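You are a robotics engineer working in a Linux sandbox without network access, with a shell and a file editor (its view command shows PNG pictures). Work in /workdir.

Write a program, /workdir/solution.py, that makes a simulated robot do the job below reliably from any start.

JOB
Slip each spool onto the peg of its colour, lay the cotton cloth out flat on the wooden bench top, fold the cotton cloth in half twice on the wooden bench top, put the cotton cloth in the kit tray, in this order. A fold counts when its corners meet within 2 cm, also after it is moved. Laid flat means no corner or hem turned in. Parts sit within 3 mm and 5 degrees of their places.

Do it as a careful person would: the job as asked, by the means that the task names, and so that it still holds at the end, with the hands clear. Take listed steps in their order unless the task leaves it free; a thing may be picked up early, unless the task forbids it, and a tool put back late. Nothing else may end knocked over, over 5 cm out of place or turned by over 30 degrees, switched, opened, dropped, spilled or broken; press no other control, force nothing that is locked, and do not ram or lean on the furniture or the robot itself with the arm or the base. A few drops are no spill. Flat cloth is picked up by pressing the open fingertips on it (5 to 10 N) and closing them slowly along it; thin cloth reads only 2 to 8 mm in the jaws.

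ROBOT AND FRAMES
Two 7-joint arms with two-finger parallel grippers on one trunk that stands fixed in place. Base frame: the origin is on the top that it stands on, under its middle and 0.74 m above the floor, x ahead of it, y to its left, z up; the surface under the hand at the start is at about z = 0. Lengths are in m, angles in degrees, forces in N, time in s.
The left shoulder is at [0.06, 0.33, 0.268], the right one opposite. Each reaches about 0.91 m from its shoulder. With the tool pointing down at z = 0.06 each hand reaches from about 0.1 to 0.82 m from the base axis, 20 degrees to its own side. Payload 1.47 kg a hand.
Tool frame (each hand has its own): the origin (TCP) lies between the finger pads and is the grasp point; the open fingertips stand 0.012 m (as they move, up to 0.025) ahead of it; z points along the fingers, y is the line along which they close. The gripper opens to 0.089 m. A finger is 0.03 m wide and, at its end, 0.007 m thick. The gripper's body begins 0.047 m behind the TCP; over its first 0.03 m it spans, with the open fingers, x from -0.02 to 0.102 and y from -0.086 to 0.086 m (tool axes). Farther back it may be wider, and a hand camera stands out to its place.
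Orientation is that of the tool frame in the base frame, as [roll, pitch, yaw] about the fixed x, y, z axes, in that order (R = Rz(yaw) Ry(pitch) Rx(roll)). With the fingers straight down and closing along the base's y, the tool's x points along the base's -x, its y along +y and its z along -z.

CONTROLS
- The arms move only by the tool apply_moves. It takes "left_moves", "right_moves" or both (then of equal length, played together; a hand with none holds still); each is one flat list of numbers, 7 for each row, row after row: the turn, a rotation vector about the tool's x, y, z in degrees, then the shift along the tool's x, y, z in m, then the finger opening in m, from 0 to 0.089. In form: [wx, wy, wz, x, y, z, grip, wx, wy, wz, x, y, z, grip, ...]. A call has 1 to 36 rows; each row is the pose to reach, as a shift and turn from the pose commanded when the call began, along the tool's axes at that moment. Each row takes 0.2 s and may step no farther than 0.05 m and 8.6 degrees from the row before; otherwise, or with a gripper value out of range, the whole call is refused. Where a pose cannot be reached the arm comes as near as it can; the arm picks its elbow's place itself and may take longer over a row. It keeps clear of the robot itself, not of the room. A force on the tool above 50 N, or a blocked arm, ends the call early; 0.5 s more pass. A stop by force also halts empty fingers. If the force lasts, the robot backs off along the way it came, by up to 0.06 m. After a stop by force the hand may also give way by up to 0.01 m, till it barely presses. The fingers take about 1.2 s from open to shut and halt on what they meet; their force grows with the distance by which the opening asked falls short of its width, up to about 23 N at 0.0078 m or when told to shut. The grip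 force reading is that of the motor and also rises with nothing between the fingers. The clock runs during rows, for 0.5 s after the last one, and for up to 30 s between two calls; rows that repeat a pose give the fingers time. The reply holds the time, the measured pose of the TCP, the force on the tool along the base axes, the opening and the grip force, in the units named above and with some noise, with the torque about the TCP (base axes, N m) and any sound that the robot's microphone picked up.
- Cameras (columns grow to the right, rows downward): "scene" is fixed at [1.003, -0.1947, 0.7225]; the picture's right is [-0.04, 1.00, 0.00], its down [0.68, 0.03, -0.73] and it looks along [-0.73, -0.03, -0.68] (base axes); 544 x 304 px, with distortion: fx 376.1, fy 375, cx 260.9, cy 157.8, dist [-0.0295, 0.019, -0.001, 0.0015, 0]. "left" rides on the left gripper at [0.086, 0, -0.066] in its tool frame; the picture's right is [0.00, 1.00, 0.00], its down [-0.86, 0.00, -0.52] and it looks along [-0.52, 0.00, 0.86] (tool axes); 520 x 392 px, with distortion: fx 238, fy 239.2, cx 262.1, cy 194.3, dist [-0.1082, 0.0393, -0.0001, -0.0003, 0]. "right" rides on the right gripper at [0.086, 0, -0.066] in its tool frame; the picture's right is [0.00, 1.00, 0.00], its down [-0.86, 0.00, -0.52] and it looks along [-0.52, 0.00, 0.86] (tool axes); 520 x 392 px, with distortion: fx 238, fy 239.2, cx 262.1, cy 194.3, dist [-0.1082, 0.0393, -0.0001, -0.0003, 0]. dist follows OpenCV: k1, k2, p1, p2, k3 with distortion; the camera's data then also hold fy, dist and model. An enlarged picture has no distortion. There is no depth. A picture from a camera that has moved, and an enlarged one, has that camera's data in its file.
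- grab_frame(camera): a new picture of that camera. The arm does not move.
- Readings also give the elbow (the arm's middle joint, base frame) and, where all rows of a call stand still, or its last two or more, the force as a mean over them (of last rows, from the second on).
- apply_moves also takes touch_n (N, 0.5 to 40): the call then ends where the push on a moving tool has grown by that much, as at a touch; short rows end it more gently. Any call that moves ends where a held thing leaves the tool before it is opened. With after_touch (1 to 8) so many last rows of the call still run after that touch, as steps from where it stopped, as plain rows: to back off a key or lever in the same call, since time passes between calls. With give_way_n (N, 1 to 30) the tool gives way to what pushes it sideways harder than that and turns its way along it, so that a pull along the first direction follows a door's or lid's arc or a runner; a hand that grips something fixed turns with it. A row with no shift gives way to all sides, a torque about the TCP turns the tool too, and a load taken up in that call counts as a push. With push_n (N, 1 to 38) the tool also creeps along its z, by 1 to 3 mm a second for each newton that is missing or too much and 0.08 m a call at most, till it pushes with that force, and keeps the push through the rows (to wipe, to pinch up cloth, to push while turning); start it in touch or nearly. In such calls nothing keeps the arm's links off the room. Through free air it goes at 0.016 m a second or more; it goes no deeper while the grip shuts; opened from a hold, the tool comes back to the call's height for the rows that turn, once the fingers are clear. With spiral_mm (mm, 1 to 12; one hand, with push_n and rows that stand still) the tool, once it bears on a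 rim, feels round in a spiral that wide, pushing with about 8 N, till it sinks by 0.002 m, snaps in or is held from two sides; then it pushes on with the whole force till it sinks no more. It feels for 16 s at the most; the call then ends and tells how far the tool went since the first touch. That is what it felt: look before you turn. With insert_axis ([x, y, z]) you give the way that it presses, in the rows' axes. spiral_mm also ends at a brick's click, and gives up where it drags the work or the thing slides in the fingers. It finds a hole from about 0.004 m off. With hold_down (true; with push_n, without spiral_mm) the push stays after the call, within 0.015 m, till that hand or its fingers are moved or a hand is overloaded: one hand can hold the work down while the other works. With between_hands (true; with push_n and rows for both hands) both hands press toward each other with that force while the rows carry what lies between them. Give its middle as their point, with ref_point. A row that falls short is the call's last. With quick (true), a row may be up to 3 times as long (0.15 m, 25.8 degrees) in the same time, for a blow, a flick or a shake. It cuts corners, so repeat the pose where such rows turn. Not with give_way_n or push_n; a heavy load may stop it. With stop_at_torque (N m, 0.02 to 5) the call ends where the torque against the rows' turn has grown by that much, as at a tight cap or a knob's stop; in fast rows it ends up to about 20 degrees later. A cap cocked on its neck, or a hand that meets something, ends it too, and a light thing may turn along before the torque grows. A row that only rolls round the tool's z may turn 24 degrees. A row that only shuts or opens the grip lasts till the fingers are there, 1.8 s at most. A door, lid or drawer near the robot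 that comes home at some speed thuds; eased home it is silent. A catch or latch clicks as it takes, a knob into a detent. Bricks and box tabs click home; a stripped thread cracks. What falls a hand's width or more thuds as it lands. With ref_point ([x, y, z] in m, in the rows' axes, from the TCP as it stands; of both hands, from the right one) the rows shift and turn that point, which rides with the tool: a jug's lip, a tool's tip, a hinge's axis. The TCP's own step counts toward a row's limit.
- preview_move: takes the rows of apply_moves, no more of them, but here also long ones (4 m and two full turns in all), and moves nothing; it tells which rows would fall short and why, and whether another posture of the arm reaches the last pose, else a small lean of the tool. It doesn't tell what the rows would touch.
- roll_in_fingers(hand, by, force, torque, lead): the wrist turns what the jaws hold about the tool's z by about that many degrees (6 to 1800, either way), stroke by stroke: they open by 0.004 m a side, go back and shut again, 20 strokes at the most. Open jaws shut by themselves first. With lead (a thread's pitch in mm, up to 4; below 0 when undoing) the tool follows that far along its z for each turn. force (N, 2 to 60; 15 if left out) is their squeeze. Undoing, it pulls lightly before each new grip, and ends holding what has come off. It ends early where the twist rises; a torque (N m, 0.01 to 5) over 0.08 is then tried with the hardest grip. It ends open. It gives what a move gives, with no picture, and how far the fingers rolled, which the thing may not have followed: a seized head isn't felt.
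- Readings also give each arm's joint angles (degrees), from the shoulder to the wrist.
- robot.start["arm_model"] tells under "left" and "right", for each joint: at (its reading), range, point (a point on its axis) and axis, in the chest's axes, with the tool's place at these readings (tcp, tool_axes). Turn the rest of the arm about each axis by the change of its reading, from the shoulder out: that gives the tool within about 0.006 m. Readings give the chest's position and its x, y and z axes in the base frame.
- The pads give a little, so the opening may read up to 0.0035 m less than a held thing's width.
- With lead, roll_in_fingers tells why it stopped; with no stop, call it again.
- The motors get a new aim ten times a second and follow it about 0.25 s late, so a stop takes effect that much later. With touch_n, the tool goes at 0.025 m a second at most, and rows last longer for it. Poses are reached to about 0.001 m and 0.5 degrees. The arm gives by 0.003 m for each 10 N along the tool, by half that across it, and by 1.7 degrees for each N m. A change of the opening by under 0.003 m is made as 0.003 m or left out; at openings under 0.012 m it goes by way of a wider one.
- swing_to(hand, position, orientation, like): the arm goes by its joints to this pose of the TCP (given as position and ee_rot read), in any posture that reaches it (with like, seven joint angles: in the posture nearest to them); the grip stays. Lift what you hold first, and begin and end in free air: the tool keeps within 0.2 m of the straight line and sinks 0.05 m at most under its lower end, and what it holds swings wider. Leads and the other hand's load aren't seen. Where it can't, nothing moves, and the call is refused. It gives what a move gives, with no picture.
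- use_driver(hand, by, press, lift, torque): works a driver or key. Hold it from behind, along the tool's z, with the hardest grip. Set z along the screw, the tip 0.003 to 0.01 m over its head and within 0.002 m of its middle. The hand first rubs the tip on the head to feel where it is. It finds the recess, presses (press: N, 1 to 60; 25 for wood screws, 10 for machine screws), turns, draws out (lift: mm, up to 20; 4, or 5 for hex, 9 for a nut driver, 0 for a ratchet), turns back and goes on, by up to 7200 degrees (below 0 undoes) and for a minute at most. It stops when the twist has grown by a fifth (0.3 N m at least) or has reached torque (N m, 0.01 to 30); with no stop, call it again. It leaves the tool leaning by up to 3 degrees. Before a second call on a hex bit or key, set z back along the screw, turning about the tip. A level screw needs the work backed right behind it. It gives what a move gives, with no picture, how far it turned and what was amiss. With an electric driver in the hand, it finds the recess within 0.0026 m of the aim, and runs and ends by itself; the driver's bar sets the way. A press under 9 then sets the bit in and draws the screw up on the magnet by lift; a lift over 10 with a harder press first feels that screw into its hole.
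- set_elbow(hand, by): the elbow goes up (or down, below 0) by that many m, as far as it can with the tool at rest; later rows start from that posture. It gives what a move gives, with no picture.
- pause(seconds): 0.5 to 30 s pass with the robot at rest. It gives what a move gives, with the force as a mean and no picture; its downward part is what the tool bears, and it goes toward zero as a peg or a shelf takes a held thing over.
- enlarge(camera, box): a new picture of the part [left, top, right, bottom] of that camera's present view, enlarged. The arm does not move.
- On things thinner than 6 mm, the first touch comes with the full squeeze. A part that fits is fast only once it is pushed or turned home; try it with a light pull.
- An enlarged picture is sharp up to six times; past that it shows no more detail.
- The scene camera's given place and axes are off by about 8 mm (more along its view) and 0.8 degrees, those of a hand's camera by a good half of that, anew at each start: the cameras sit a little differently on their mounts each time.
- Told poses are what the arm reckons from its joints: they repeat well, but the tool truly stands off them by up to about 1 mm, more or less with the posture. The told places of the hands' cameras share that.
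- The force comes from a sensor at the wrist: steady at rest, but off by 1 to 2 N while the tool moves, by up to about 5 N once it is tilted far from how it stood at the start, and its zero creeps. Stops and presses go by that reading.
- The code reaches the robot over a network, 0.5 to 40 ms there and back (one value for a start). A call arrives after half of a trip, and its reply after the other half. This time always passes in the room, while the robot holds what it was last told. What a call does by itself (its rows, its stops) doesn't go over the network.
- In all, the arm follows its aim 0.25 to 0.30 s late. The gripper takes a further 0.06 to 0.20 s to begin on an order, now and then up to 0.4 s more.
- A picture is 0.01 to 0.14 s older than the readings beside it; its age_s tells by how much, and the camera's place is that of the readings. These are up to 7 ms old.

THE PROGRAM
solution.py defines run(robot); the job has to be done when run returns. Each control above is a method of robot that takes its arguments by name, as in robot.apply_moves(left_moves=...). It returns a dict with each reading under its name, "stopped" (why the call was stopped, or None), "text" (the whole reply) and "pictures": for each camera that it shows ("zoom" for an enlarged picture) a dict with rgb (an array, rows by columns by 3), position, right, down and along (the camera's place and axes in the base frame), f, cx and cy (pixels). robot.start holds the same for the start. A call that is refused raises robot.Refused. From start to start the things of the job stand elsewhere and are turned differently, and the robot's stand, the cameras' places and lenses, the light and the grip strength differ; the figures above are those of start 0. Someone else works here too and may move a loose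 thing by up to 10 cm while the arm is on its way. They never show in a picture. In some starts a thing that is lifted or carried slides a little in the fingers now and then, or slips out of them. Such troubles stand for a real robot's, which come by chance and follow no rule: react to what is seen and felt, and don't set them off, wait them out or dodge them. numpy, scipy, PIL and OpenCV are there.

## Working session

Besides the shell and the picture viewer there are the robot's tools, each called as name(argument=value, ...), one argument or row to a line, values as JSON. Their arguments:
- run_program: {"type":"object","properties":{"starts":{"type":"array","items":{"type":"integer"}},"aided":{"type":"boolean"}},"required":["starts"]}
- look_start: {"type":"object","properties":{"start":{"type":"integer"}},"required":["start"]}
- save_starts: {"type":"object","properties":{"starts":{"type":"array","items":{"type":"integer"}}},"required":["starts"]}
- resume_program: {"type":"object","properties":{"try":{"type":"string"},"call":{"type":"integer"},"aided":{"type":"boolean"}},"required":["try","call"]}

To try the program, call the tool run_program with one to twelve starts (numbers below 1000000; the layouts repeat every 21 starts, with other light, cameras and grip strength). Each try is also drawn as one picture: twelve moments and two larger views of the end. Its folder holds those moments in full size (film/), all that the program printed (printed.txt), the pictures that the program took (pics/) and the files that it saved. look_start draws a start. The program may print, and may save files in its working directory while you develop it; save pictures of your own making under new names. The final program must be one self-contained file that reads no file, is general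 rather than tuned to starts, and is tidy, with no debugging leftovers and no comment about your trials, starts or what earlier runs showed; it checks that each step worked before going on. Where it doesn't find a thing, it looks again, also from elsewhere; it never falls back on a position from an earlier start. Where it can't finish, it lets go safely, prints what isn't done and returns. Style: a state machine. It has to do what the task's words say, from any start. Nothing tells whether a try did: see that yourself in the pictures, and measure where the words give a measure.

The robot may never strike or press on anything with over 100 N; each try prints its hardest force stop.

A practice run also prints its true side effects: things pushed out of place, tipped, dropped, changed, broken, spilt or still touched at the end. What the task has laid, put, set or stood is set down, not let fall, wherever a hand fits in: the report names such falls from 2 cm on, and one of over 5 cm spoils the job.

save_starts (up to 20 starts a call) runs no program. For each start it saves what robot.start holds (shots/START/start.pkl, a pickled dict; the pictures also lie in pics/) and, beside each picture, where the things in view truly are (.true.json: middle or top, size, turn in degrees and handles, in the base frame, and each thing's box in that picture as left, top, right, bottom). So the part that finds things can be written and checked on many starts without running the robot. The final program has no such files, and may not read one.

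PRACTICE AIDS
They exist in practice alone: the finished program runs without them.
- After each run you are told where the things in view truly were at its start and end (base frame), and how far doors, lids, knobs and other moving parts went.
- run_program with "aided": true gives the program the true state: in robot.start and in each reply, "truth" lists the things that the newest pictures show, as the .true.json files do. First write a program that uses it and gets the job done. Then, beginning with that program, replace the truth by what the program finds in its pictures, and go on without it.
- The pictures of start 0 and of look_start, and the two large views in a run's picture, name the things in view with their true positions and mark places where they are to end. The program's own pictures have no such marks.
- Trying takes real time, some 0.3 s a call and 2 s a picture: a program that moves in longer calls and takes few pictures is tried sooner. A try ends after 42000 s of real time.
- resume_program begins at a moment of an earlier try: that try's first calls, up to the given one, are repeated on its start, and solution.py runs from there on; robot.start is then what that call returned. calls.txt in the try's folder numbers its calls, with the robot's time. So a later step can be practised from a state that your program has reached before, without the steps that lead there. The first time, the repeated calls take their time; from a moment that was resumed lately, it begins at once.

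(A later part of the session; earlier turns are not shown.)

```bash
cd /workdir; cat src/d_outline.py src/e_bench.py
```

```text
# ---------------------------------------------------------------- finding the cloth

BLUE = (-0.35, 0.62)
SIZE = 0.355

Corner = collections.namedtuple('Corner', 'place index inward onward clean')
Corner.__doc__ = """A point of the outline, with the directions of the outline before and after it, both leading away from it."""


def fit_line(points):
    """A point and a direction; strays count little."""
    line = cv2.fitLine((points * 1000).astype(np.float32), cv2.DIST_FAIR, 1.0, 0.01, 0.01).ravel().astype(float)
    return line[2:] / 1000, line[:2] * np.sign(line[:2] @ (points[-1] - points[0]) + 1e-12)


def crossing(first, second):
    (a, u), (b, v) = first, second
    return a + u * ((b - a) @ perp(v)) / (u @ perp(v))


def cloth_mask(chart, view):
    """Where blue cloth and its white stripes are, and where the picture shows nothing of the bench.

    Glaring wood looks white too, so glare counts as cloth only where other cloth lies around it.
    """
    rgb, inside = view.sample(chart.points, 0.003)
    rgb = blur(rgb, 0.6)
    red, blue = np.moveaxis(tint(rgb), -1, 0)
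    dyed = cv2.morphologyEx(((blue - red > 0.68) & (red < -0.15) & (blue > 0.35)).astype(np.uint8), cv2.MORPH_OPEN, disc(1))
    black = cv2.morphologyEx(((rgb[..., 2] < 0.45) & (dyed == 0)).astype(np.uint8), cv2.MORPH_OPEN, disc(0.004 / chart.step))
    near = cv2.dilate(dyed, disc(0.014 / chart.step)) > 0
    mask = near & (blue - red > 0.3) & (red < -0.08) & (blue > 0.1) & (black == 0)
    sure = cv2.morphologyEx((mask & (rgb[..., 0] * view.wood[0] < 246)).astype(np.uint8), cv2.MORPH_OPEN, disc(1))
    mask &= cv2.morphologyEx(sure, cv2.MORPH_CLOSE, disc(0.018 / chart.step)) > 0
    return rgb, cv2.morphologyEx(mask.astype(np.uint8), cv2.MORPH_OPEN, disc(1)), ~inside | (black > 0)


class Cloth:
    """The cloth as seen from above: its outline (anticlockwise, a point each millimetre) and the run of its stripes."""

    def __init__(self, view, centre, half):
        self.view, self.chart = view, Chart(centre, half, max(0.001, half / 350))
        rgb, mask, hidden = cloth_mask(self.chart, view)
        contours = cv2.findContours(mask, cv2.RETR_EXTERNAL, cv2.CHAIN_APPROX_NONE)[0]
        contour = max(contours, key=cv2.contourArea, default=np.zeros((1, 1, 2), np.int32))
        self.area = cv2.contourArea(contour) * self.chart.step ** 2
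        if self.area < 0.001:
            raise Trouble('the cloth is not in view')
        self.mask = cv2.drawContours(np.zeros_like(mask), [contour], -1, 1, -1)
        self.centre = self.chart.points[self.mask > 0].mean(0)
        line = ndimage.gaussian_filter1d(self.chart.place(contour[::-1, 0]), 1.2, axis=0, mode='wrap')
        run = np.r_[0, np.cumsum(np.linalg.norm(np.diff(line, axis=0), axis=1))]
        self.outline = np.array([np.interp(np.arange(0, run[-1], 0.001), run, axis) for axis in line.T]).T
        hidden = cv2.dilate(np.pad(hidden[1:-1, 1:-1], 1, constant_values=True).astype(np.uint8), disc(4))
        self.cut = self.chart.read(hidden, self.outline) > 0
        self.white = blur(np.log(rgb[..., 0] / rgb[..., 2]), 0.8)
        down, right = np.gradient(self.white)
        core = cv2.erode(self.mask, disc(0.0055 / self.chart.step))
        self.flow = np.array([down ** 2 - right ** 2, -2 * down * right, down ** 2 + right ** 2]) * core

    def along(self, first, last):
        return self.outline[np.arange(first, last, np.sign(last - first)) % len(self.outline)]

    def inner(self, inset):
        """The points of the cloth that are this far within its outline."""
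        return self.chart.points[cv2.erode(self.mask, disc(inset / self.chart.step)) > 0]

    def stripes(self, centre, radius):
        """The direction of the stripes near this place, and how well they agree on it (0 to 1)."""
        near = cv2.circle(np.zeros_like(self.mask), np.round(self.chart.pixel(centre)).astype(int), int(radius / self.chart.step), 1, -1)
        flow = self.flow[:, near > 0].sum(1)
        return towards(bearing(flow) / 2), np.hypot(*flow[:2]) / (flow[2] + 1e-9)

    def corners(self):
        """The points where the outline turns. A clean one is square, with straight edges and stripes along one of them."""
        before, after = (np.roll(self.outline, k, axis=0) - self.outline for k in (20, -20))
        angle = np.degrees(np.arctan2(after[:, 0] * before[:, 1] - after[:, 1] * before[:, 0], np.sum(after * before, axis=1))) % 360
        found = []
        for i in np.flatnonzero((angle < 140) & (angle == ndimage.minimum_filter1d(angle, 31, mode='wrap'))):
            if self.cut[np.arange(i - 25, i + 25) % len(self.cut)].any():
                continue
            arms = [self.along(i + 5 * way, i + 42 * way) for way in (-1, 1)]
            lines = [fit_line(arm) for arm in arms]
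            (_, inward), (_, onward) = lines
            crooked = max(np.std((arm - point) @ perp(way)) for arm, (point, way) in zip(arms, lines))
            run, even = self.stripes(self.outline[i] + 0.022 * (inward + onward), 0.02)
            askew = min(abs(run @ inward), abs(run @ onward))
            clean = even * np.exp(-(inward @ onward / 0.35) ** 2 - (crooked / 0.002) ** 2 - (askew / 0.35) ** 2)
            place = crossing(*lines) if clean > 0.4 else self.outline[i]
            found.append(Corner(place, i, inward, onward, float(clean)))
        return found

    def hems(self):
        """Pairs of corners that may end one hem, as (worth, first, second). Stripes meet a hem squarely or run along it."""
        count = len(self.outline)
        tangent = np.roll(self.outline, -5, axis=0) - np.roll(self.outline, 5, axis=0)
        doubled = 2 * np.arctan2(tangent[:, 1], tangent[:, 0])
        flow = [self.chart.read(blur(part, 0.005 / self.chart.step), self.outline) for part in self.flow]
        square = -(flow[0] * np.cos(doubled) + flow[1] * np.sin(doubled)) / (flow[2] + 1e-9)
        found, whole = [], SIZE * 1000
        for a, b in itertools.permutations(self.corners(), 2):
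            arc = np.arange(a.index, a.index + (b.index - a.index) % count) % count
            if dist(a.place, b.place) > 0.11:
                across = np.sum(square[arc]) / whole
                length = 0.6 * np.exp(-((len(arc) - whole) / 30) ** 2) - 0.6 * max(len(arc) - 380, 0) / 100
                found.append((a.clean + b.clean + max(1.3 * across, -across) + length, a, b))
        return found

    def frame(self):
        """The four straight edges nearest to the outline: their crossings (anticlockwise), and how far the outline falls short of each."""
        box = cv2.boxPoints(cv2.minAreaRect((self.outline * 1000).astype(np.float32))) / 1000
        nearest = sorted(np.linalg.norm(self.outline - corner, axis=1).argmin() for corner in box)
        lines = []
        for first, last in zip(nearest, nearest[1:] + [nearest[0] + len(self.outline)]):
            if last - first < 40:
                return None
            lines.append(fit_line(self.along(first + 10, last - 10)))
        if any(abs(lines[k - 1][1] @ lines[k][1]) > 0.5 for k in range(4)):
            return None
        corners = np.array([crossing(lines[k - 1], lines[k]) for k in range(4)])
        return corners, np.array([np.linalg.norm(self.outline - corner, axis=1).min() for corner in corners])

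    def flawed_hems(self):
        """The hems of a nearly flat cloth, as (worth, first, second): the more of their corners is missing, the more they are worth."""
        places, gaps = self.frame() or ([], [])
        corners = []
        for k, (place, gap) in enumerate(zip(places, gaps)):
            inward, onward = unit(places[k - 1] - place), unit(places[k - 3] - place)
            corners.append(Corner(place + 0.6 * gap * unit(inward + onward), k, inward, onward, 1.0))
        return [(60 * (gaps[k - 1] + gaps[k]), corners[k - 1], corners[k]) for k in range(len(corners))]

    def rectangle(self, short, long, fault, droop=0.0):
        """The corners (anticlockwise), if the outline keeps within `fault` of a rectangle whose sides lie in these ranges.

        An end that droops may make the sides look shorter.
        """
        frame = self.frame()
        if frame is None or self.cut.any():
            return None
        corners, gaps = frame
        sides = np.roll(corners, 1, axis=0) - corners
        lengths = np.sort(np.linalg.norm(sides, axis=1))
        fits = short[0] - droop <= lengths[0] and lengths[1] <= short[1] and long[0] - droop <= lengths[2] and lengths[3] <= long[1]
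        astray = np.min([np.abs((self.outline - corner) @ perp(unit(side))) for corner, side in zip(corners, sides)], axis=0)
        return corners if fits and max(gaps.max(), astray.max()) <= fault else None


def hanging_depth(view, left, right):
    """How far down the cloth hangs between these two fingertips."""
    places, step = np.linspace(left[:2], right[:2], 100), 0.003
    heights = np.arange(left[2], 0.0, -step)
    rgb = blur(view.sample(np.broadcast_to(places, (len(heights), *places.shape)), heights[:, None])[0], 1)
    red, green, blue = np.moveaxis(rgb * view.wood, -1, 0)
    dyed = (blue > 1.12 * red) & (blue > 1.06 * green) | (blue > 0.95 * red) & (rgb[..., 1] < 0.8)
    return step * np.median(cv2.morphologyEx(dyed.astype(np.uint8), cv2.MORPH_CLOSE, disc(7)).sum(0))


# ---------------------------------------------------------------- the workplace

class Workplace:
    """The bench, the tray and the cloth as last seen, and the ways to look at them."""
    SURVEY = [(0.45, 0.4, 0.28, -70, 0), (0.45, 0.28, 0.4, 0, 12), (0.48, 0.18, 0.28, 70, 0), (0.5, 0.16, 0.17, 40, 0)]

    def __init__(self, rig):
        self.rig, self.eyes = rig, Eyes(rig)
        self.tray = self.cloth_at = None

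    def tour(self, poses, aside=0.0):
        """Pictures from both hands at each of these mirrored poses. Poses that cannot be reached are tried again after the others."""
        seen = {}
        for pose in poses * 2:
            x, y, z, turn, lean = pose
            ways = {h: dict(p=[x + aside, (y + aside) * SIDE[h], z], yaw=180 + turn * SIDE[h], lean=(lean, 0), grip=OPEN, ease=True) for h in HANDS}
            if pose not in seen and self.rig.reach(ways):
                seen[pose] = {hand: self.eyes.wide(hand) for hand in HANDS}
        return {hand: [views[hand] for views in seen.values()] for hand in HANDS}

    def survey(self, aside):
        """Finds the tray, the cloth and the edges of the bench, and how the hand cameras sit on their mounts."""
        views = self.tour(self.SURVEY, aside)
        self.tray = self._any_tray(views['left'] + views['right'])
        for hand in HANDS:
            chart = Chart([0.42, 0.3 * SIDE[hand]], [0.3, 0.55], 0.002)
            fix = calibrate(views[hand], chart, self.tray.distance(chart.points) > 0.03)
            if fix is None:
                raise Trouble(f'the {hand} camera sees too little bare wood')
            self.eyes.fix[hand] = fix
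            views[hand] = [view.refixed(fix) for view in views[hand]]
        self.rig.front, self.rig.right_edge = bench_edges(views['right'], Chart([0.5, -0.5], [0.25, 0.5], 0.002))
        self.cloth_at = self._any_cloth(views['right'] + views['left'])

    def _any_tray(self, views):
        """The tray from these views, or else from a better look at where they show its coloured discs."""
        def better():
            discs = [point for view in views for point, _ in find_discs(view, view.middle(), 0.35)]
            for turn in (0, 35, -35) if discs else ():
                yield self.look(np.median(discs, axis=0), 0.3, turn=turn)

        for view in itertools.chain(sorted(views, key=lambda view: -view.position[2])[:4], better()):
            tray = find_tray(view, view.middle(), 0.35, self.tray)
            if tray:
                return tray
        raise Trouble('the tray is not in view')

    def _any_cloth(self, views):
        seen = []
        for view in views:
            with contextlib.suppress(Trouble):
                seen.append(Cloth(view, view.middle(), 0.5))
        if not seen:
            raise Trouble('the cloth is not in view')
        return max(seen, key=lambda cloth: cloth.area).centre

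    def feel_front(self):
        """Finds the front edge of the bench exactly, by touching it lightly with shut fingers."""
        rig = self.rig
        above = dict(tip=[rig.front + 0.04, -0.3, 0.06], yaw=180, lean=(6, 0), grip=0.0)
        down = {'right': at_height(above, -0.015, step=0.006)}
        if not self.alone('right', above, down):
            raise Trouble('the front edge is out of reach')
        rig.go(down, touch_n=4)
        touched = rig.move({'right': dict(by=[-0.05, 0, 0], step=0.004)}, touch_n=3)
        x, _, z = rig.position('right')
        rig.go({'right': [dict(by=[0.02, 0, 0]), dict(z=0.1)]})
        felt = x - z * np.tan(np.radians(6)) - 0.0185
        if not touched or abs(felt - rig.front) > 0.012:
            rig.front = (rig.front + felt) / 2
            raise Trouble('the front edge is not where it was seen')
        rig.front = felt

    def room(self, points):
        """How far these points are from the tray, the robot's feet and the right edge of the bench."""
        posts = [np.linalg.norm(points - post, axis=-1) - 0.075 for post in [arm.base for arm in self.rig.arm.values()] + [(0, 0)]]
        return np.min([points[..., 1] - self.rig.right_edge, self.tray.distance(points), *posts], axis=0)

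    def lanes(self, depth, half, wanted=-0.06):
        """Values of y at which the bench is free for `half` to each side and for `depth` from its front edge, the best first."""
        lane = Chart([self.rig.front - depth / 2, 0], [depth / 2, half], 0.01).points
        rooms = {y: self.room(lane + [0, y]).min() for y in np.arange(-0.6, 0.1, 0.015)}
        free = [y for y, room in rooms.items() if room > 0.004]
        if not free:
            raise Trouble('there is no room for the cloth on the bench')
        return sorted(free, key=lambda y: abs(y - wanted) + 2 * max(0.035 - rooms[y], 0))

    def strain(self, hand, point, near, far):
        """How far this point is outside the ring in which the hand works easily."""
        radius = dist(point, self.rig.arm[hand].base)
        return max(near - radius, 0) + max(radius - far, 0)

    def parked(self, hand, azimuth=5):
        heading = SIDE[hand] * azimuth
        return dict(p=[*(self.rig.arm[hand].base + 0.42 * towards(heading)), 0.27], yaw=heading + 180, grip=OPEN)

    def alone(self, hand, way, *stages):
        """Takes one hand to this waypoint and parks the other clear of it and of the stages after it. Returns whether it did."""
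        return any(self.rig.reach({hand: way, OTHER[hand]: self.parked(OTHER[hand], azimuth)}, *stages) for azimuth in (5, 30, 55))

    def look(self, centre, half, heading=None, turn=0, hand=None, grip=OPEN):
        """A picture from above of what lies within `half` of this place, square to `heading` if that is given."""
        hands = [hand] if hand else HANDS if centre[1] > 0.05 else HANDS[::-1]
        height = np.clip(half / 0.46, 0.25, 0.53)
        for hand, shift in itertools.product(hands, (0, 0.04, -0.04, 0.08, -0.08, 0.12, -0.12, 0.16, -0.16, 0.2, -0.2, 0.25, -0.25)):
            yaw = self.rig.arm[hand].azimuth(centre) + 180 + turn
            if heading is not None:
                yaw += (heading - yaw + 45) % 90 - 45
            lean = (np.degrees(np.arctan2(shift, height)) - 17) * towards(yaw)
            tcp = [*(centre - shift * towards(yaw)), height] - tool_axes(yaw, *lean) @ self.eyes.mount[hand].position
            if self.alone(hand, dict(p=tcp, yaw=yaw, lean=lean, grip=grip)):
                return self.eyes.close(hand, centre, half)
        raise Trouble('no place to look from')

    def see_tray(self, hand=None, grip=OPEN, wide=False):
        for half, turn in ((0.3 if wide else 0.2, 0), (0.3, 35), (0.3, -35)):
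            view = self.look(self.tray.centre, half, turn=turn, hand=hand, grip=grip)
            tray = find_tray(view, self.tray.centre, half + 0.05, self.tray)
            if tray:
                self.tray = tray
                return view
        raise Trouble('the tray is not in view')

    def mind_tray(self):
        """Keeps the hands clear of the tray and its spools, wherever the parked left hand now sees them."""
        view = self.eyes.wide('left')
        self.tray = find_tray(view, self.tray.centre, 0.3, self.tray) or self.tray
        self.rig.things = np.vstack([Rig.POLE, self.tray.rim_balls(), self.tray.spool_balls()])

    def see_cloth(self, half=0.25, heading=None):
        """The cloth from above; where a part of it is out of sight, from elsewhere too."""
        seen = []
        for turn in (0, 0, 40, -40):
            try:
                seen.append(Cloth(self.look(self.cloth_at, half, heading, turn), self.cloth_at, half + 0.1))
            except Trouble:
                self.cloth_at, heading = self._any_cloth(sum(self.tour(self.SURVEY[:3]).values(), [])), None
                continue
            self.cloth_at, half, heading = seen[-1].centre, min(half + 0.06, 0.3), None
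            if not seen[-1].cut.any():
                return seen[-1]
        if not seen:
            raise Trouble('the cloth is not in view')
        return max(seen, key=lambda cloth: cloth.area)
```

```bash
cd /workdir; cat src/g_cloth.py
```

```text
# ---------------------------------------------------------------- laying the cloth flat

Grip = collections.namedtuple('Grip', 'cost way state')
Spot = collections.namedtuple('Spot', 'place outward deeper jaws')
Spot.__doc__ = """Where to pinch, the heading from there out over the hem, the shift for a second try, and the opening of the fingers."""


def middle_of(pair):
    return (pair['left'] + pair['right']) / 2


def abreast(middle, heading, span, z, yaws, **more):
    """Waypoints for both hands, `span` apart along `heading` (from right to left); yaws count from that heading."""
    return {h: dict(p=[*(middle + SIDE[h] * towards(heading) * span / 2), z], yaw=heading + yaws[h], **more) for h in HANDS}


def in_turn(*steps):
    return {hand: [step[hand] for step in steps] for hand in steps[0]}


def both(*ways):
    return {hand: list(ways) for hand in HANDS}


class Fingers:
    """Pinching cloth up from the bench, sliding it along under pressed fingertips, and letting go of it."""
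    JAWS = 0.05
    ONE_LAYER = 0.0014

    def __init__(self, rig, place):
        self.rig, self.place = rig, place

    def grips(self, hand, spot, closing, jaws=JAWS, skews=(0,)):
        """The ways to stand the open fingers on this spot, closing along this heading, each with its cost and the arm's state."""
        found, azimuth = [], self.rig.arm[hand].azimuth(spot)
        for side, skew, lean in itertools.product((90, -90), skews, (0, 12, -12, 24, -24)):
            yaw = closing + side + skew
            way = dict(tip=[*(spot + 0.008 * np.sign(lean) * towards(yaw)), 0.008], yaw=yaw, lean=lean * towards(yaw), grip=jaws)
            pose = self.rig.pose_at(hand, way)
            q = self.rig.posture(hand, pose)
            if q is not None:
                found.append(Grip(abs(lean) / 12 + abs(skew) / 12 + abs(wrap(yaw - azimuth - 180)) / 200, way, (pose, q)))
        return found

    def stances(self, grips):
        """The safe ways to use one of these grips for each hand at once, the cheapest for each set of yaws."""
        rig, found = self.rig, set()
        for picks in sorted(itertools.product(*grips.values()), key=lambda picks: sum(grip.cost for grip in picks)):
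            ways = {hand: grip.way for hand, grip in zip(grips, picks)}
            yaws = tuple(way['yaw'] for way in ways.values())
            if yaws not in found and rig.gap_in({hand: grip.state for hand, grip in zip(grips, picks)}) > -0.003:
                state = rig.stance(self.hover(ways))
                if state and rig.can(self.descent(ways), state=state):
                    found.add(yaws)
                    yield ways

    @staticmethod
    def hover(ways):
        return {hand: at_height(way, 0.075, ease=True) for hand, way in ways.items()}

    @staticmethod
    def descent(ways):
        return {hand: [at_height(way, way['tip'][2] + 0.014), way] for hand, way in ways.items()}

    def pinch(self, ways, deeper):
        """From above these waypoints, pinches the cloth up. A hand that stays empty tries again, shifted by `deeper`."""
        rig = self.rig
        for _ in range(3):
            rig.go(self.descent(ways))
            rig.move({h: [dict(rows=5), dict(grip=0.0)] for h in ways}, push_n=7)
            if any(rig.width(h) > 0.018 for h in ways):
                rig.move({h: [dict(rows=2, grip=rig.width(h) * (rig.width(h) > 0.018)), dict(grip=0.0)] for h in ways}, push_n=7)
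            rig.move({h: dict(by=[0, 0, 0.014], grip=0.0, rows=2) for h in ways})
            ways = {h: dict(way, tip=np.add(way['tip'], [*deeper[h], 0]), grip=way['grip'] + 0.006)
                    for h, way in ways.items() if rig.width(h) < self.ONE_LAYER}
            if not ways:
                return
            rig.move({h: [dict(grip=way['grip']), at_height(way, 0.03)] for h, way in ways.items()})
        raise Trouble('the fingers did not get hold of the cloth')

    def carry(self, ways):
        self.rig.go(ways)
        if any(map(self.rig.empty, ways)):
            raise Trouble('the cloth slipped out of the fingers')

    def slide(self, ways, paths):
        """Presses the fingertips on the cloth at these waypoints and takes it along the paths. Returns whether they could."""
        rig, hover = self.rig, self.hover(ways)
        paths = {hand: [dict(rows=5), *path, dict(rows=2)] for hand, path in paths.items()}
        off = {hand: [dict(by=[0, 0, 0.02]), dict(z=0.11, ease=True)] for hand in ways}
        stages = self.descent(ways), paths, off
        if not (rig.reach(hover, *stages) if len(ways) == 2 else self.place.alone(*hover.popitem(), *stages)):
            return False
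        rig.go(stages[0])
        rig.go(paths, push_n=5)
        rig.go(off)
        return True

    def let_go(self, home):
        """Lowers whatever cloth is still held onto the bench, opens the fingers and lifts the hands off."""
        rig = self.rig
        shut = [hand for hand in HANDS if rig.grip[hand] < 0.004]

        def attempt(*choices, **options):
            for ways in choices:
                with contextlib.suppress(Trouble):
                    return rig.move({hand: ways for hand in shut}, **options)

        if shut:
            middle = np.mean([rig.position(hand) for hand in shut], axis=0)
            if middle[2] > 0.12:
                attempt(*([dict(by=[*(share * (home - middle[:2])), 0], ease=True), dict(z=0.08, ease=True)] for share in (1, 0.5, 0)))
            attempt(dict(z=0.036, step=0.005, ease=True), touch_n=5)
            rig.open(shut, 0.02)
            for hand in shut:
                with contextlib.suppress(Trouble):
                    rig.move({hand: dict(by=-0.04 * rig.axes(hand)[:, 2])})
        rig.rise(HANDS, 0.12)


class Spreading:
    """Hangs the cloth from the corners of a hem and draws it onto the bench till that hem is past the front edge.

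    Let go there, the hem falls open by its own weight; then the cloth is slid back onto the bench.
    """
    TAUT = 0.327
    BEYOND = 0.023
    DEPTH = SIZE + 0.014
    THIN = 0.04

    def __init__(self, rig, place, fingers):
        self.rig, self.place, self.fingers = rig, place, fingers
        self.laid = self.drawn = False
        self.area, self.stale = 0.0, 0
        self.dice = np.random.default_rng(0)

    def lanes(self):
        return self.place.lanes(self.DEPTH, SIZE / 2)

    def home(self):
        return np.array([self.rig.front - self.DEPTH / 2, self.lanes()[0]])

    def expect_layers(self):
        """After a fold that failed, the corners of the outline are several layers thick, so a fresh grip comes first."""
        self.area, self.stale = SIZE ** 2, 4

    @staticmethod
    def spot(corner, first):
        """The spot for the first or the second corner of a hem."""
        bisector, turn = bearing(corner.inward + corner.onward), 45 if first else -45
        inset = 0.014 if corner.clean > 0.4 else 0.022
        return Spot(corner.place + inset * towards(bisector - turn) + (Fingers.JAWS / 2 + 0.005) * towards(bisector + turn),
                    bisector + turn + 180, 0.005 * towards(bisector), Fingers.JAWS)

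    def top_layer(self, cloth):
        """Two spots some way apart within the outline, for light pinches that take only what lies on top."""
        inner = cloth.inner(0.022)
        axis = np.linalg.eigh(np.cov(cloth.outline.T))[1][:, 1]
        for turn in (0, 40, -40) if len(inner) else ():
            along, aside = towards(bearing(axis) + turn), self.dice.uniform(-0.06, 0.06)
            places = [inner[np.linalg.norm(inner - cloth.centre - aside * perp(along) - k * along, axis=1).argmin()] for k in (-0.115, 0.115)]
            yield [Spot(place, bearing(along) - 90, 0.004 * unit(cloth.centre - place), self.THIN) for place in places]

    def choices(self, cloth):
        """Pairs of spots to hang the cloth from, as (worth, first, second), the best first.

        A nearly flat cloth is taken by its worst corners. The longer it has not opened up, the more a fresh grip is worth.
        """
        def sideways(a, b):
            forward, sideward = perp(unit(a.place - b.place))
            return 0.3 * self.laid * (abs(sideward) - max(forward, 0))

        nearly = cloth.area > (0.85 if self.stale else 0.96) * SIZE ** 2
        hems = nearly and cloth.flawed_hems() or cloth.hems()
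        pairs = [(worth + sideways(a, b), self.spot(a, True), self.spot(b, False)) for worth, a, b in hems]
        if self.stale and not nearly:
            pairs += [(1 + 0.6 * self.stale, *spots) for spots in self.top_layer(cloth)]
        return sorted((pair for pair in pairs if max(spot.place[0] for spot in pair[1:]) < self.rig.front - 0.005), key=lambda pair: -pair[0])

    def spread(self, cloth, skip):
        """Lays the cloth by the likeliest pair of spots; if both hands cannot get at it, draws one corner nearer."""
        self.stale = 0 if cloth.area > self.area + 0.01 else self.stale + 1
        self.area = cloth.area
        pairs = self.choices(cloth)
        for worth, a, b in pairs[skip:7]:
            if self.drawn or self.laid or skip or worth > pairs[0][0] - 0.25:
                if dist(a.place, b.place) > 0.15 and any(self.lay_by(*share) for share in self.shares(a, b)):
                    self.stale = -1 if a.jaws == self.THIN else self.stale
                    return
        home, pulls = self.home(), []
        for _, a, b in sorted(cloth.hems(), key=lambda hem: -hem[0])[:1]:
            ends = self.shares(a, b)[0][1]
            for hand in sorted(HANDS, key=lambda h: -self.awkward(h, ends[h].place)):
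                pulls.append((ends[hand], ends[hand] is a, home + [-0.02, 0.14 * SIDE[hand]]))
        pulls += [(corner, True, home) for corner in sorted(cloth.corners(), key=lambda corner: -corner.clean)]
        pulls.sort(key=lambda pull: unit(pull[2] - pull[0].place) @ unit(pull[0].place - cloth.centre) < -0.1)
        if not any(self.draw(*pull) for pull in pulls if pull[0].place[0] < self.rig.front):
            raise Trouble('no corner of the cloth is in reach')

    def awkward(self, hand, place):
        return self.place.strain(hand, place, 0.26, 0.6) + self.place.strain(OTHER[hand], place, 0.28, np.inf)

    @staticmethod
    def shares(a, b):
        """The ways to share out the ends of a hem between the hands, each with the heading that the hem then faces."""
        leftwards = unit(b.place - a.place)[1]
        ways = [(leftwards + 0.35, 0, dict(left=b, right=a)), (-leftwards - 0.35, 180, dict(left=a, right=b))]
        return [way[1:] for way in sorted(ways, key=lambda way: -way[0]) if way[0] > -0.95]

    def hoist(self, ways, middle, span, yaws):
        """From these pinches up into the hang, turning the line between the hands on the way."""
        tips = {h: np.array(ways[h]['tip'][:2]) for h in HANDS}
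        heading = 90 + wrap(bearing(tips['left'] - tips['right']) - 90)
        first, last = np.array([*middle_of(tips), heading, dist(*tips.values())]), np.array([*middle, 90, span])
        steps = [{h: dict(z=0.1, grip=0.0, ease=True) for h in HANDS}]
        for share in np.linspace(0, 1, 3 + int(abs(heading - 90) / 40))[1:]:
            x, y, turned, apart = first + share * (last - first)
            own = {h: yaws[h] - (1 - share) * wrap(yaws[h] + heading - ways[h]['yaw']) for h in HANDS}
            steps.append(abreast(np.array([x, y]), turned, apart, 0.1 + 0.275 * share ** 0.6, own, lean=(0, 0), ease=True))
        return in_turn(*steps)

    def lay_by(self, facing, spots):
        """Lays the cloth by these two spots. Returns whether the hands could get at them.

        Only a cloth that hangs wide and long is let go past the edge: a bunched one could pull itself off the bench.
        """
        rig, fingers = self.rig, self.fingers
        span = np.clip(dist(spots['left'].place, spots['right'].place) - 0.008, 0.155, 0.29)
        grips = {h: fingers.grips(h, spot.place, spot.outward, spot.jaws, (0, 25, -25)) for h, spot in spots.items()}
        stretch = {'left': dict(by=[0, 0.345 - span, 0], ease=True)}
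        off = both(dict(grip=0.03, rows=3), dict(by=[0.012, 0, 0.035], step=0.015), dict(z=0.11, ease=True))
        for ways, lane in ((ways, lane) for ways in itertools.islice(fingers.stances(grips), 14) for lane in self.lanes()[:7:3]):
            yaws = {h: ways[h]['yaw'] + facing - spots[h].outward - 90 for h in HANDS}
            hang = self.hoist(ways, [rig.front - 0.27, lane + (span - self.TAUT) / 2], span, yaws)
            stages = fingers.descent(ways), hang, stretch, self.lay_path(lane, yaws, self.TAUT, self.BEYOND), off
            if rig.reach(fingers.hover(ways), *stages):
                break
        else:
            return False
        fingers.pinch(ways, {h: spot.deeper for h, spot in spots.items()})
        fingers.carry(hang)
        for force in (1.2, 2.5):
            if span < 0.3:
                rig.move({'left': dict(by=[0, 0.345 - span, 0], ease=True)}, touch_n=force)
                span = dist(rig.position('left'), rig.position('right'))
        depth = hanging_depth(self.place.eyes.scene(), *(rig.position(h) + fingertips(rig.pose(h)) for h in HANDS))
        ample = span > 0.26 and depth > 0.25 or span > 0.32 and self.area > 0.55 * SIZE ** 2
        ends = (self.BEYOND, -0.07) if ample else (-0.07, -0.12)
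        paths = [self.lay_path(lane, yaws, span - 0.003, beyond, lean) for beyond in ends for lean in (22, 10)]
        fingers.carry(next((path for path in paths if rig.can(path, off)), paths[0]))
        rig.move(off)
        self.place.cloth_at, self.laid, self.drawn = np.array([rig.front - 0.15, lane]), True, False
        return True

    def lay_path(self, lane, yaws, span, beyond, lean=22):
        """From the hang down onto the bench, till the fingertips are this far beyond its front edge."""
        def at(x, z, lean, **more):
            return abreast(np.array([x, lane]), 90, span, z, yaws, lean=(lean, 0), ease=True, **more)

        end = self.rig.front + beyond - 0.009
        start = max(end - 0.345, 0.285)
        return in_turn(at(start, 0.365, 0, step=0.025), at(start, 0.365, 0, rows=6), at(start + 0.02, 0.335, 0, step=0.02),
                       at(start + 0.07, 0.305, 0, step=0.025), at(end - 0.03, 0.075, lean, step=0.035), at(end, 0.032, lean, step=0.015))

    def draw(self, corner, first, target):
        """Draws a corner towards the target with one hand."""
        rig, fingers = self.rig, self.fingers
        inward = unit(corner.inward + corner.onward)
        spots = [self.spot(corner, first)[:2], self.spot(corner, not first)[:2], (corner.place + 0.03 * inward, bearing(inward) + 90)]
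        t = unit(target - corner.place)
        end = corner.place + t * np.clip(0.6 * dist(target, corner.place), 0.1, 0.28)
        turn = np.clip(wrap(bearing(t) - bearing(-inward)), -50, 50)
        options = [(grip.cost + 0.5 * rank, hand, grip.way) for rank, spot in enumerate(spots) for hand in HANDS for grip in fingers.grips(hand, *spot)]
        for (_, hand, way), share in itertools.product(sorted(options, key=lambda option: option[0]), (1, 0)):
            yaw = way['yaw'] + share * turn
            path = {hand: [dict(z=0.07, grip=0.0, step=0.02, ease=True),
                           dict(p=[*(end - 0.04 * t), 0.07], yaw=yaw, lean=(0, 0), step=0.025, ease=True),
                           dict(p=[*end, 0.031], step=0.02, ease=True)]}
            if self.place.alone(hand, fingers.hover({hand: way})[hand], fingers.descent({hand: way}), path):
                fingers.pinch({hand: way}, {hand: 0.005 * inward})
                rig.go(path)
                rig.move({hand: [dict(grip=0.025, rows=2), dict(z=0.11, ease=True)]})
                self.place.cloth_at, self.laid, self.drawn = (self.place.cloth_at + end) / 2, False, True
                return True
        return False

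    def hauls(self, cloth):
        """How far each of the rear corners has to go back for the whole cloth to fit on the bench."""
        ahead = np.array([cloth.outline[np.argmax(cloth.outline @ [-1, SIDE[h]]), 0] for h in HANDS]) - self.rig.front + self.DEPTH
        return dict(zip(HANDS, ahead if np.ptp(ahead) < 0.04 else [ahead.mean()] * 2))

    def haul(self, cloth):
        """Slides a cloth that hangs over the front edge back onto the bench, by its rear corners."""
        rig, shifts = self.rig, self.hauls(cloth)
        extra = max(0.015 - min(shifts.values()), 0)
        for inset, turn in itertools.product((0.025, 0.045), (0, 60, -60)):
            inner, ways, paths = cloth.inner(inset), {}, {}
            for h in HANDS if len(inner) else ():
                spot, by = inner[np.argmax(inner @ [-1, SIDE[h]])], [-shifts[h] - extra, 0.002 * SIDE[h]]
                yaw = rig.arm[h].azimuth(spot) + 180 + SIDE[h] * turn
                leans = [rig.arm[h].ease(np.array([*place, 0.03, yaw, 0, 0, 0]), 21)[4:6] for place in (spot, spot + by)]
                ways[h] = dict(tip=[*spot, 0.008], yaw=yaw, lean=max(leans, key=np.linalg.norm), grip=0.012)
                paths[h] = [dict(by=[*by, 0], step=0.008)]
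            if ways and any(self.fingers.slide({h: ways[h] for h in hands}, {h: paths[h] for h in hands})
                            for hands in [HANDS] + [[h] for h in HANDS] * (inset > 0.03 and turn < 0)):
                self.place.cloth_at = self.place.cloth_at - [sum(shifts.values()) / 4, 0]
                return
        raise Trouble('the rear of the cloth is out of reach')
```

```bash
cd /workdir; cat src/h_folds.py src/i_job.py
```

```text
# ---------------------------------------------------------------- folding and stowing

def ends_of(corners):
    """The rear and the front corners of a rectangle, each as a dict by hand."""
    pairs = min((np.roll(corners, k, axis=0) for k in range(4)), key=lambda c: unit(c[0] + c[1] - c[2] - c[3])[0]).reshape(2, 2, 2)
    return [dict(zip(('right', 'left'), sorted(pair, key=lambda corner: corner[1]))) for pair in pairs]


def sideways(tips, z, heading=90, tilt=52, roll=0, toe=0, **more):
    """Waypoints for tilted hands that point at each other, `heading` running from the right one to the left one.

    Without roll, one finger of each lies above the other, and the cameras are on the side where the held cloth trails.
    Tilt and toe may be given for each hand.
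    """
    ways = {}
    for h, tilt, toe in zip(HANDS, np.broadcast_to(tilt, 2), np.broadcast_to(toe, 2)):
        yaw, lean = heading - 90 - SIDE[h] * (roll + toe), tilt * towards(heading - 90 - SIDE[h] * (90 + toe))
        ways[h] = dict(p=[*tips[h], z] - finger_reach(0) * tool_axes(yaw, *lean)[:, 2], yaw=yaw, lean=lean, **more)
    return ways


def held(span, setting, **more):
    """Waypoints for hands that hold an edge of the cloth between them: its middle, its heading, the roll, two tilts and two toes."""
    x, y, z, heading, roll, *angles = setting
    tips = {h: [x, y] + SIDE[h] * towards(heading) * span / 2 for h in HANDS}
    return sideways(tips, z, heading, angles[:2], roll, angles[2:], grip=0.0, **more)


class Brink:
    """Layers of cloth stay in register if they are clamped by their faces, so their end is slid out over the bench's front edge."""
    STICK_OUT = 0.025
    FINGER_LINE = 0.021
    DEEP = 0.022
    TOE = 6
    JAWS, JAMMED = 0.08, 0.006

    def __init__(self, rig, place, fingers):
        self.rig, self.place, self.fingers = rig, place, fingers
        self.sides = dict.fromkeys(HANDS, 0.0)

    def stick_out(self, corner):
        return corner[0] - self.rig.front

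    def ends(self, corners, length):
        """The rear and front corners of a cloth of about this length. Those that droop over the edge are placed as if they did not."""
        rear, front = ends_of(corners)
        for h in HANDS:
            seen = dist(front[h], rear[h])
            if self.stick_out(front[h]) < 0.003:
                self.sides[h] = seen
            known = self.sides[h] if abs(self.sides[h] - length) < 0.02 else length + 0.002
            front[h] = rear[h] + unit(front[h] - rear[h]) * max(seen, known)
        return rear, front

    def ready(self, front):
        return all(abs(self.stick_out(corner) - self.STICK_OUT) < 0.0075 for corner in front.values())

    def ideal(self, lane, length):
        """The rear and front corners of a cloth folded to this length, with its end sticking out."""
        x = self.rig.front + self.STICK_OUT
        return [{h: np.array([x - back, lane + SIDE[h] * SIZE / 4]) for h in HANDS} for back in (length, 0)]

    def bring(self, rear, front):
        """Slides the folded cloth till its front end sticks out evenly."""
        end = middle_of(front)
        run = unit(end - middle_of(rear) + dist(end, middle_of(rear)) * perp(unit(front['right'] - front['left'])))
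        out, inset = self.stick_out(end), max(0.065, self.stick_out(end) + 0.035)
        spot = end - inset * run
        shift = self.STICK_OUT - out + inset * (run[0] - 1)
        for hand, yaw in itertools.product(HANDS[::-1], (180, 90, 270)):
            way = dict(tip=[*spot, 0.012], yaw=yaw + bearing(run), lean=(0, 0), grip=OPEN)
            if self.fingers.slide({hand: way}, {hand: [dict(by=[shift, 0, 0], yaw=yaw, step=0.006, rows=4)]}):
                self.place.cloth_at = self.place.cloth_at + [shift, 0]
                return
        raise Trouble('the end of the cloth is out of reach')

    def tips(self, front):
        return {h: np.array([self.rig.front + self.FINGER_LINE, front[h][1] - SIDE[h] * self.DEEP]) for h in HANDS}

    def stages(self, front):
        """The waypoints for clamping these corners: hover, slip the fingers over them, shut.

        The fingers go in further at first, so that the lower ones rise straight up and unbend a corner that droops.
        """
        def at(out, aside, z, grip=self.JAWS, **more):
            return sideways({h: tip + [out, SIDE[h] * aside] for h, tip in self.tips(front).items()}, z, toe=self.TOE, grip=grip, **more)

        enter = in_turn(at(0.015, 0.035, -0.01), at(0, 0.028, -0.01, step=0.01), at(0, -0.022, -0.01, step=0.013))
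        return at(0.025, 0.04, 0.073), enter, in_turn(at(0, 0, 0.003, 0.03, rows=6), at(0, 0, 0.003, 0.0))

    def clamp(self, front, *stages):
        """Clamps these corners, if the stages can follow. Returns whether it did."""
        rig = self.rig
        hover, enter, shut = self.stages(front)
        if not rig.reach(hover, enter, shut, *stages):
            return False
        try:
            rig.go(enter)
            self.fingers.carry(shut)
            if max(map(rig.width, HANDS)) > self.JAMMED:
                raise Trouble('a corner is doubled up between the fingers')
        except Trouble:
            rig.move({h: [dict(grip=self.JAWS), enter[h][0], hover[h]] for h in HANDS})
            raise
        return True

    def allows(self, front, *stages):
        hover, *more = self.stages(front)
        state = self.rig.stance(hover)
        return bool(state and self.rig.can(*more, *stages, state=state))

    @staticmethod
    def release(heading, out, up):
        """Opens the fingers and draws the lower ones out from under the cloth."""
        return {h: [dict(grip=0.018), dict(by=[*(out * SIDE[h] * towards(heading)), up], step=0.01), dict(by=[0, 0, 0.065])] for h in HANDS}


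class Folding:
    """The two folds."""
    DRAW_DOWN = [(0.235, 0.195, 0), (0.145, 0.168, 0), (0.085, 0.125, 3), (0.015, 0.048, 10), (0, 0.028, 10)]
    TURN_OVER = [(0.003, 0.012), (0.06, 0.024), (0.2, 0.065), (0.35, 0.114), (0.5, 0.162),
                 (0.56, 0.162), (0.7, 0.117), (0.82, 0.079), (0.94, 0.04), (1, 0.0195)]

    def __init__(self, rig, place, fingers, brink):
        self.rig, self.place, self.fingers, self.brink = rig, place, fingers, brink

    def first(self, corners):
        """Pinches the cloth up along its middle line and draws the hanging halves onto the bench, to lie square to its front edge.

        If it can be done, the front half goes underneath: its corners curl downwards and so do not catch on the bench.
        """
        rig, fingers = self.rig, self.fingers
        middles = (corners + np.roll(corners, 1, axis=0)) / 2
        lines = sorted(((middles[k], middles[k - 2]) for k in range(4)), key=lambda ends: (ends[0] - ends[1]) @ [1, -2])
        lanes = list(itertools.islice(filter(self.workable, self.place.lanes(SIZE + 0.012, SIZE / 4 + 0.01)), 3))
        off = both(dict(grip=0.02), dict(by=[0, 0.035, 0.008], rows=3), dict(z=0.12, lean=(0, 0), ease=True))
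        for left, right in lines[:3]:
            across, middle, span = unit(left - right), (left + right) / 2, dist(left, right) - 0.032
            heading = bearing(across) % 360
            stances = fingers.stances({h: fingers.grips(h, middle + SIDE[h] * across * span / 2, heading + 90, 0.045) for h in HANDS})
            for slant, lane, ways in itertools.product((0, 25, 35), lanes, stances):
                centre = np.array([rig.front - 0.012 - SIZE / 2, lane])
                lift, lay = self.draw_down(middle, heading, span - 0.003, {h: ways[h]['yaw'] - heading for h in HANDS}, centre, slant)
                if rig.reach(fingers.hover(ways), fingers.descent(ways), lift, lay, off):
                    fingers.pinch(ways, {h: -0.004 * SIDE[h] * across for h in HANDS})
                    fingers.carry(lift)
                    fingers.carry(lay)
                    rig.move(off)
                    self.place.cloth_at = centre
                    return
        raise Trouble('there is no way to make the first fold')

    def draw_down(self, middle, heading, span, yaws, centre, slant):
        """One stage that lifts the middle line and turns it square to the front edge, and one that lays the halves down to the left.

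        With a slant, the left hand keeps its wrist away from the right arm.
        """
        def at(to_go):
            return centre + [0, SIZE / 4 - 0.01 - to_go]

        start, top = at(self.DRAW_DOWN[0][0]), self.DRAW_DOWN[0][1] + 0.015
        lift = [abreast(middle + (start - middle) * share ** 2, heading + (180 - heading) * share, span, top, yaws, grip=0.0, step=0.028, ease=True)
                for share in np.linspace(0, 1, 2 + int(abs(180 - heading) / 15))]
        lay = [abreast(at(to_go), 180, span, z, yaws, lean=(0, -lean), step=0.022, ease=True, rows=1 if k else 5)
               for k, (to_go, z, lean) in enumerate(self.DRAW_DOWN)]
        for step in lift[1:] + lay[:-2] if slant else ():
            step['left']['lean'] = 0, -slant
        return in_turn(*lift), in_turn(*lay)

    def workable(self, lane):
        """Whether the second fold can be made in this lane, even if the cloth lies a little off."""
        ends = (self.brink.ideal(lane + off, SIZE) for off in (-0.012, 0.012))
        return all(any(self.brink.allows(front, *stages) for stages in self.turn_overs(rear, front)) for rear, front in ends)

    def turn_overs(self, rear, front):
        """Ways to turn the clamped end over onto the rear end and let go of it."""
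        brink = self.brink
        first = brink.tips(front)
        last = {h: rear[h] + [brink.stick_out(front[h]) - brink.FINGER_LINE + 0.005, -SIDE[h] * (brink.DEEP + 0.003)] for h in HANDS}
        for bulge, tilt in itertools.product((12, 0), (48, 42, 36)):
            path = [sideways({h: first[h] + k * (last[h] - first[h]) for h in HANDS}, z, tilt=52 + bulge * np.sin(np.pi * k) + (tilt - 52) * k,
                             roll=180 * k, toe=brink.TOE * (1 - k), grip=0.0, step=0.018) for k, z in self.TURN_OVER]
            yield in_turn(*path), brink.release(90, 0.035, 0.013)

    def second(self, rear, front):
        for path, release in self.turn_overs(rear, front):
            if self.brink.clamp(front, path, release):
                self.fingers.carry(path)
                self.rig.move(release)
                self.place.cloth_at = middle_of(rear) + [SIZE / 4, 0]
                return
        raise Trouble('there is no way to make the second fold')


class Stowing:
    """Turns the folded cloth so that its open end sticks out, clamps all layers there, and lays it in the tray."""
    LIFT = [(0.001, 0.012, 0, 52, Brink.TOE), (0.01, 0.024, 8, 52, Brink.TOE), (0.08, 0.11, 50, 58, 0), (0.15, 0.19, 90, 60, 0)]
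    LAY = [(0.19, 0.24), (0.19, 0.18), (0.14, 0.16), (0.08, 0.11), (0.02, 0.052), (0, 0.025)]
    LAG = 13
    SLACK = 0.009

    def __init__(self, rig, place, fingers, brink):
        self.rig, self.place, self.fingers, self.brink = rig, place, fingers, brink

    def workable(self, lane):
        """Whether the cloth can be taken to the tray from this lane, even if it lies a little off."""
        brink = self.brink
        fronts = (brink.ideal(lane + off, SIZE / 2)[1] for off in (-0.01, 0.01))
        return all(brink.allows(front) and any(brink.allows(front, *stages) for stages in self.journeys(front)) for front in fronts)

    def turn_round(self, rear, front):
        rig, centre = self.rig, (middle_of(rear) + middle_of(front)) / 2
        askew = bearing(middle_of(front) - middle_of(rear))
        for lane in filter(self.workable, self.place.lanes(SIZE / 2 + 0.012, SIZE / 4 + 0.01, centre[1])[:10]):
            pivot = np.array([rig.front - 0.155, self.place.lanes(0.29, 0.13, lane)[0]])
            end = np.array([rig.front - SIZE / 4 - 0.005, lane])
            for hand, sense in itertools.product(HANDS[::-1], (1, -1)):
                yaw = 90 * round(rig.arm[hand].azimuth(pivot) / 90) + 180 - 90 * sense
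                way = dict(tip=[*centre, 0.014], yaw=yaw + askew, lean=(0, 0), grip=OPEN)
                path = [dict(by=[*(pivot - centre), 0], yaw=yaw, step=0.009), *(dict(yaw=yaw + sense * (turn + self.LAG), rows=10) for turn in (55, 118, 180)),
                        dict(by=[*(end - pivot), 0], step=0.008)]
                if self.fingers.slide({hand: way}, {hand: path}):
                    self.place.cloth_at = end
                    return
        raise Trouble('there is no way to turn the folded cloth round')

    def layings(self, span):
        """Ways to lay the hanging cloth in the large compartment, as the first and the last setting of the hands.

        The squarest and most central come first; the later ones leave the right hand more room.
        """
        rig, tray, (run, height) = self.rig, self.place.tray, self.LAY[0]
        square = (bearing(tray.along) - 45) % 90 + 45
        headings = sorted((abs(askew) / 6 + abs(axis + askew - 90) / 30, axis + askew)
                          for axis in (square - 90, square, square + 90) for askew in (0, 8, -8, 15, -15))
        bays = tray.bay + np.array([[0, 0], [0.016, -0.008], [-0.008, -0.018], [0.026, -0.016]])
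        for bay, (_, heading), (roll, rolled) in itertools.product(bays, headings[:7], ((140, 180), (90, 0))):
            start, end = (bay + (SIZE / 4 - to_go) * towards(heading - 90 + rolled) for to_go in (run, 0))
            lasts = (np.array([*end, self.LAY[-1][1], heading, rolled, left, right, 0, 0]) for right in (24, 32, 42) for left in (46, 34))
            for last in itertools.islice((last for last in lasts if rig.stance(held(span, last), spare=0.004)), 4):
                left, right = last[5:7]
                firsts = (np.array([*start, height, heading, roll, *angles])
                          for angles in ((left, right, 0, 0), (left, 50, 0, 20), (left, 40, 0, -25), (left, 55, 0, -45), (60, 50, 30, 20)))
                for first in itertools.islice((first for first in firsts if rig.stance(held(span, first), spare=0.01)), 2):
                    yield first, last

    def journeys(self, front):
        """Ways to carry the clamped cloth to the tray, lay it down and let go of it."""
        tips, (run, height) = self.brink.tips(front), self.LAY[0]
        (x, y), span = middle_of(tips), dist(*tips.values()) - 0.006 - self.SLACK
        lift = [[x - back, y, z, 90, roll, tilt, tilt, toe, toe] for back, z, roll, tilt, toe in self.LIFT]
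        for first, last in self.layings(span):
            top = np.array([*lift[-1][:2], height, 90, first[4], 52, 52, 0, 0])
            over = [top + np.r_[[k] * 5, [min(2 * k, 1)] * 4] * (first - top) for k in np.linspace(0, 1, 5)]
            lay = [last + to_go / run * (first - last) for to_go, _ in self.LAY]
            for setting, (_, z) in zip(lay, self.LAY):
                setting[2] = z
            yield (in_turn(*(held(span + self.SLACK * max(1 - k / 3, 0), setting, step=0.021) for k, setting in enumerate(lift + over))),
                   in_turn(*(held(span, setting, step=0.016, rows=1 if k else 6) for k, setting in enumerate(lay))),
                   self.brink.release(last[3], 0.027, 0.027))

    def stow(self, front):
        for journey, lay, release in self.journeys(front):
            if self.brink.clamp(front, journey, lay, release):
                self.fingers.carry(journey)
                self.place.cloth_at = self.place.tray.bay
                self.fingers.carry(lay)
                self.rig.move(release)
                return
        raise Trouble('there is no way to carry the cloth to the tray')


# ---------------------------------------------------------------- the state machine

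class Job:
    """Each state is a method that returns the name of the next state; a step with the cloth returns nothing and is followed by 'inspect'."""
    LIMITS = dict(survey=3, mount_spools=12, feel_edge=3, inspect=90, spread=20, haul=20, fold_once=6, bring_out=14, fold_twice=6,
                  turn_round=5, stow=5, finish=2)
    SHAPES = [((0.342, 0.38), (0.342, 0.38), 0.009), ((0.165, 0.186), (0.34, 0.372), 0.02), ((0.16, 0.19), (0.16, 0.192), 0.02)]
    STOWED = (0.145, 0.195), (0.16, 0.197), 0.02
    PATIENCE = 8

    def __init__(self, robot):
        self.rig = Rig(robot)
        self.place = Workplace(self.rig)
        self.fingers = Fingers(self.rig, self.place)
        self.spreading, self.brink = (part(self.rig, self.place, self.fingers) for part in (Spreading, Brink))
        self.folding, self.stowing = (part(self.rig, self.place, self.fingers, self.brink) for part in (Folding, Stowing))
        self.visits = collections.Counter()
        self.cloth = self.corners = self.ends = None
        self.folds, self.failures, self.steps = 0, 0, []
        self.done = dict.fromkeys(('spools on their pegs', 'cloth folded twice', 'cloth in the tray'), False)

    def survey(self):
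        self.place.survey(aside=0.03 * (self.visits['survey'] - 1))
        return 'mount_spools'

    def mount_spools(self):
        view = self.place.see_tray(wide=self.visits['mount_spools'] > 3)
        tray, spools = self.place.tray, Spools(self.rig, self.place)
        empty = [colour for colour in tray.colours if colour not in tray.filled]
        self.done['spools on their pegs'] = not empty
        if not empty:
            return 'feel_edge'
        if not tray.loose:
            spools.stand_up(view, empty[0])
        while tray.loose:
            spools.mount(tray.loose.pop(0))
        return 'mount_spools'

    def feel_edge(self):
        self.place.feel_front()
        return 'inspect'

    def inspect(self):
        """Looks at the cloth, checks the step before and picks the next one."""
        self.cloth = self.place.see_cloth((0.25, 0.24, 0.17)[self.folds], 0 if self.spreading.laid else None)
        self.place.mind_tray()
        overhangs = self.cloth.outline[:, 0].max() > self.rig.front - 0.003
        self.done['cloth in the tray'] = self.place.tray.holds(self.cloth.outline)
        shape = self.STOWED if self.folds == 2 and self.done['cloth in the tray'] else self.SHAPES[self.folds]
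        self.corners = self.cloth.rectangle(*shape, droop=0.02 * (overhangs and self.folds > 0))
        if self.corners is None or self.failures >= 3:
            if self.folds:
                self.spreading.expect_layers()
            self.folds, self.corners = 0, None
        self.done['cloth folded twice'] = self.folds == 2
        if self.folds == 0:
            if overhangs and self.failures < 2 and self.steps[-2:] != ['haul'] * 2 and max(self.spreading.hauls(self.cloth).values()) > -0.03:
                return 'haul'
            return 'spread' if self.corners is None else 'fold_once'
        self.ends = self.brink.ends(self.corners, SIZE / self.folds)
        if self.folds == 2 and self.done['cloth in the tray']:
            return 'finish'
        if self.steps[-1] == 'fold_twice':
            return 'turn_round'
        if not self.brink.ready(self.ends[1]):
            return 'bring_out'
        return 'fold_twice' if self.folds == 1 else 'stow'

    def spread(self):
        self.spreading.spread(self.cloth, skip=self.failures % 3)

    def haul(self):
        self.spreading.haul(self.cloth)

    def fold_once(self):
        self.folding.first(self.corners)
        self.folds = 1

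    def bring_out(self):
        self.brink.bring(*self.ends)

    def fold_twice(self):
        self.folding.second(*self.ends)
        self.folds = 2

    def turn_round(self):
        self.stowing.turn_round(*self.ends)

    def stow(self):
        self.stowing.stow(self.ends[1])

    def finish(self):
        self.rig.reach({hand: self.place.parked(hand) for hand in HANDS})
        return 'end'

    def recover(self, state):
        """Lets go of what is held, and returns the state to go on with."""
        early = state in ('survey', 'mount_spools', 'feel_edge')
        with contextlib.suppress(Trouble):
            if early:
                self.rig.rise(HANDS, 0.13)
            else:
                self.failures += 1
                self.fingers.let_go(self.spreading.home())
        return state if early or state == 'finish' else 'inspect'

    def run(self):
        state = 'survey'
        while self.visits[state] < self.LIMITS.get(state, 0) and self.failures < self.PATIENCE:
            self.visits[state] += 1
            try:
                following = getattr(self, state)()
                if following is None:
                    self.steps.append(state)
                    self.failures = 0
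                state = following or 'inspect'
            except Trouble as trouble:
                print(f'{state}: {trouble}')
                state = self.recover(state)
        missing = [part for part, done in self.done.items() if not done]
        print('Not done: ' + ', '.join(missing) if missing else 'The job is done.')


def run(robot):
    Job(robot).run()
```

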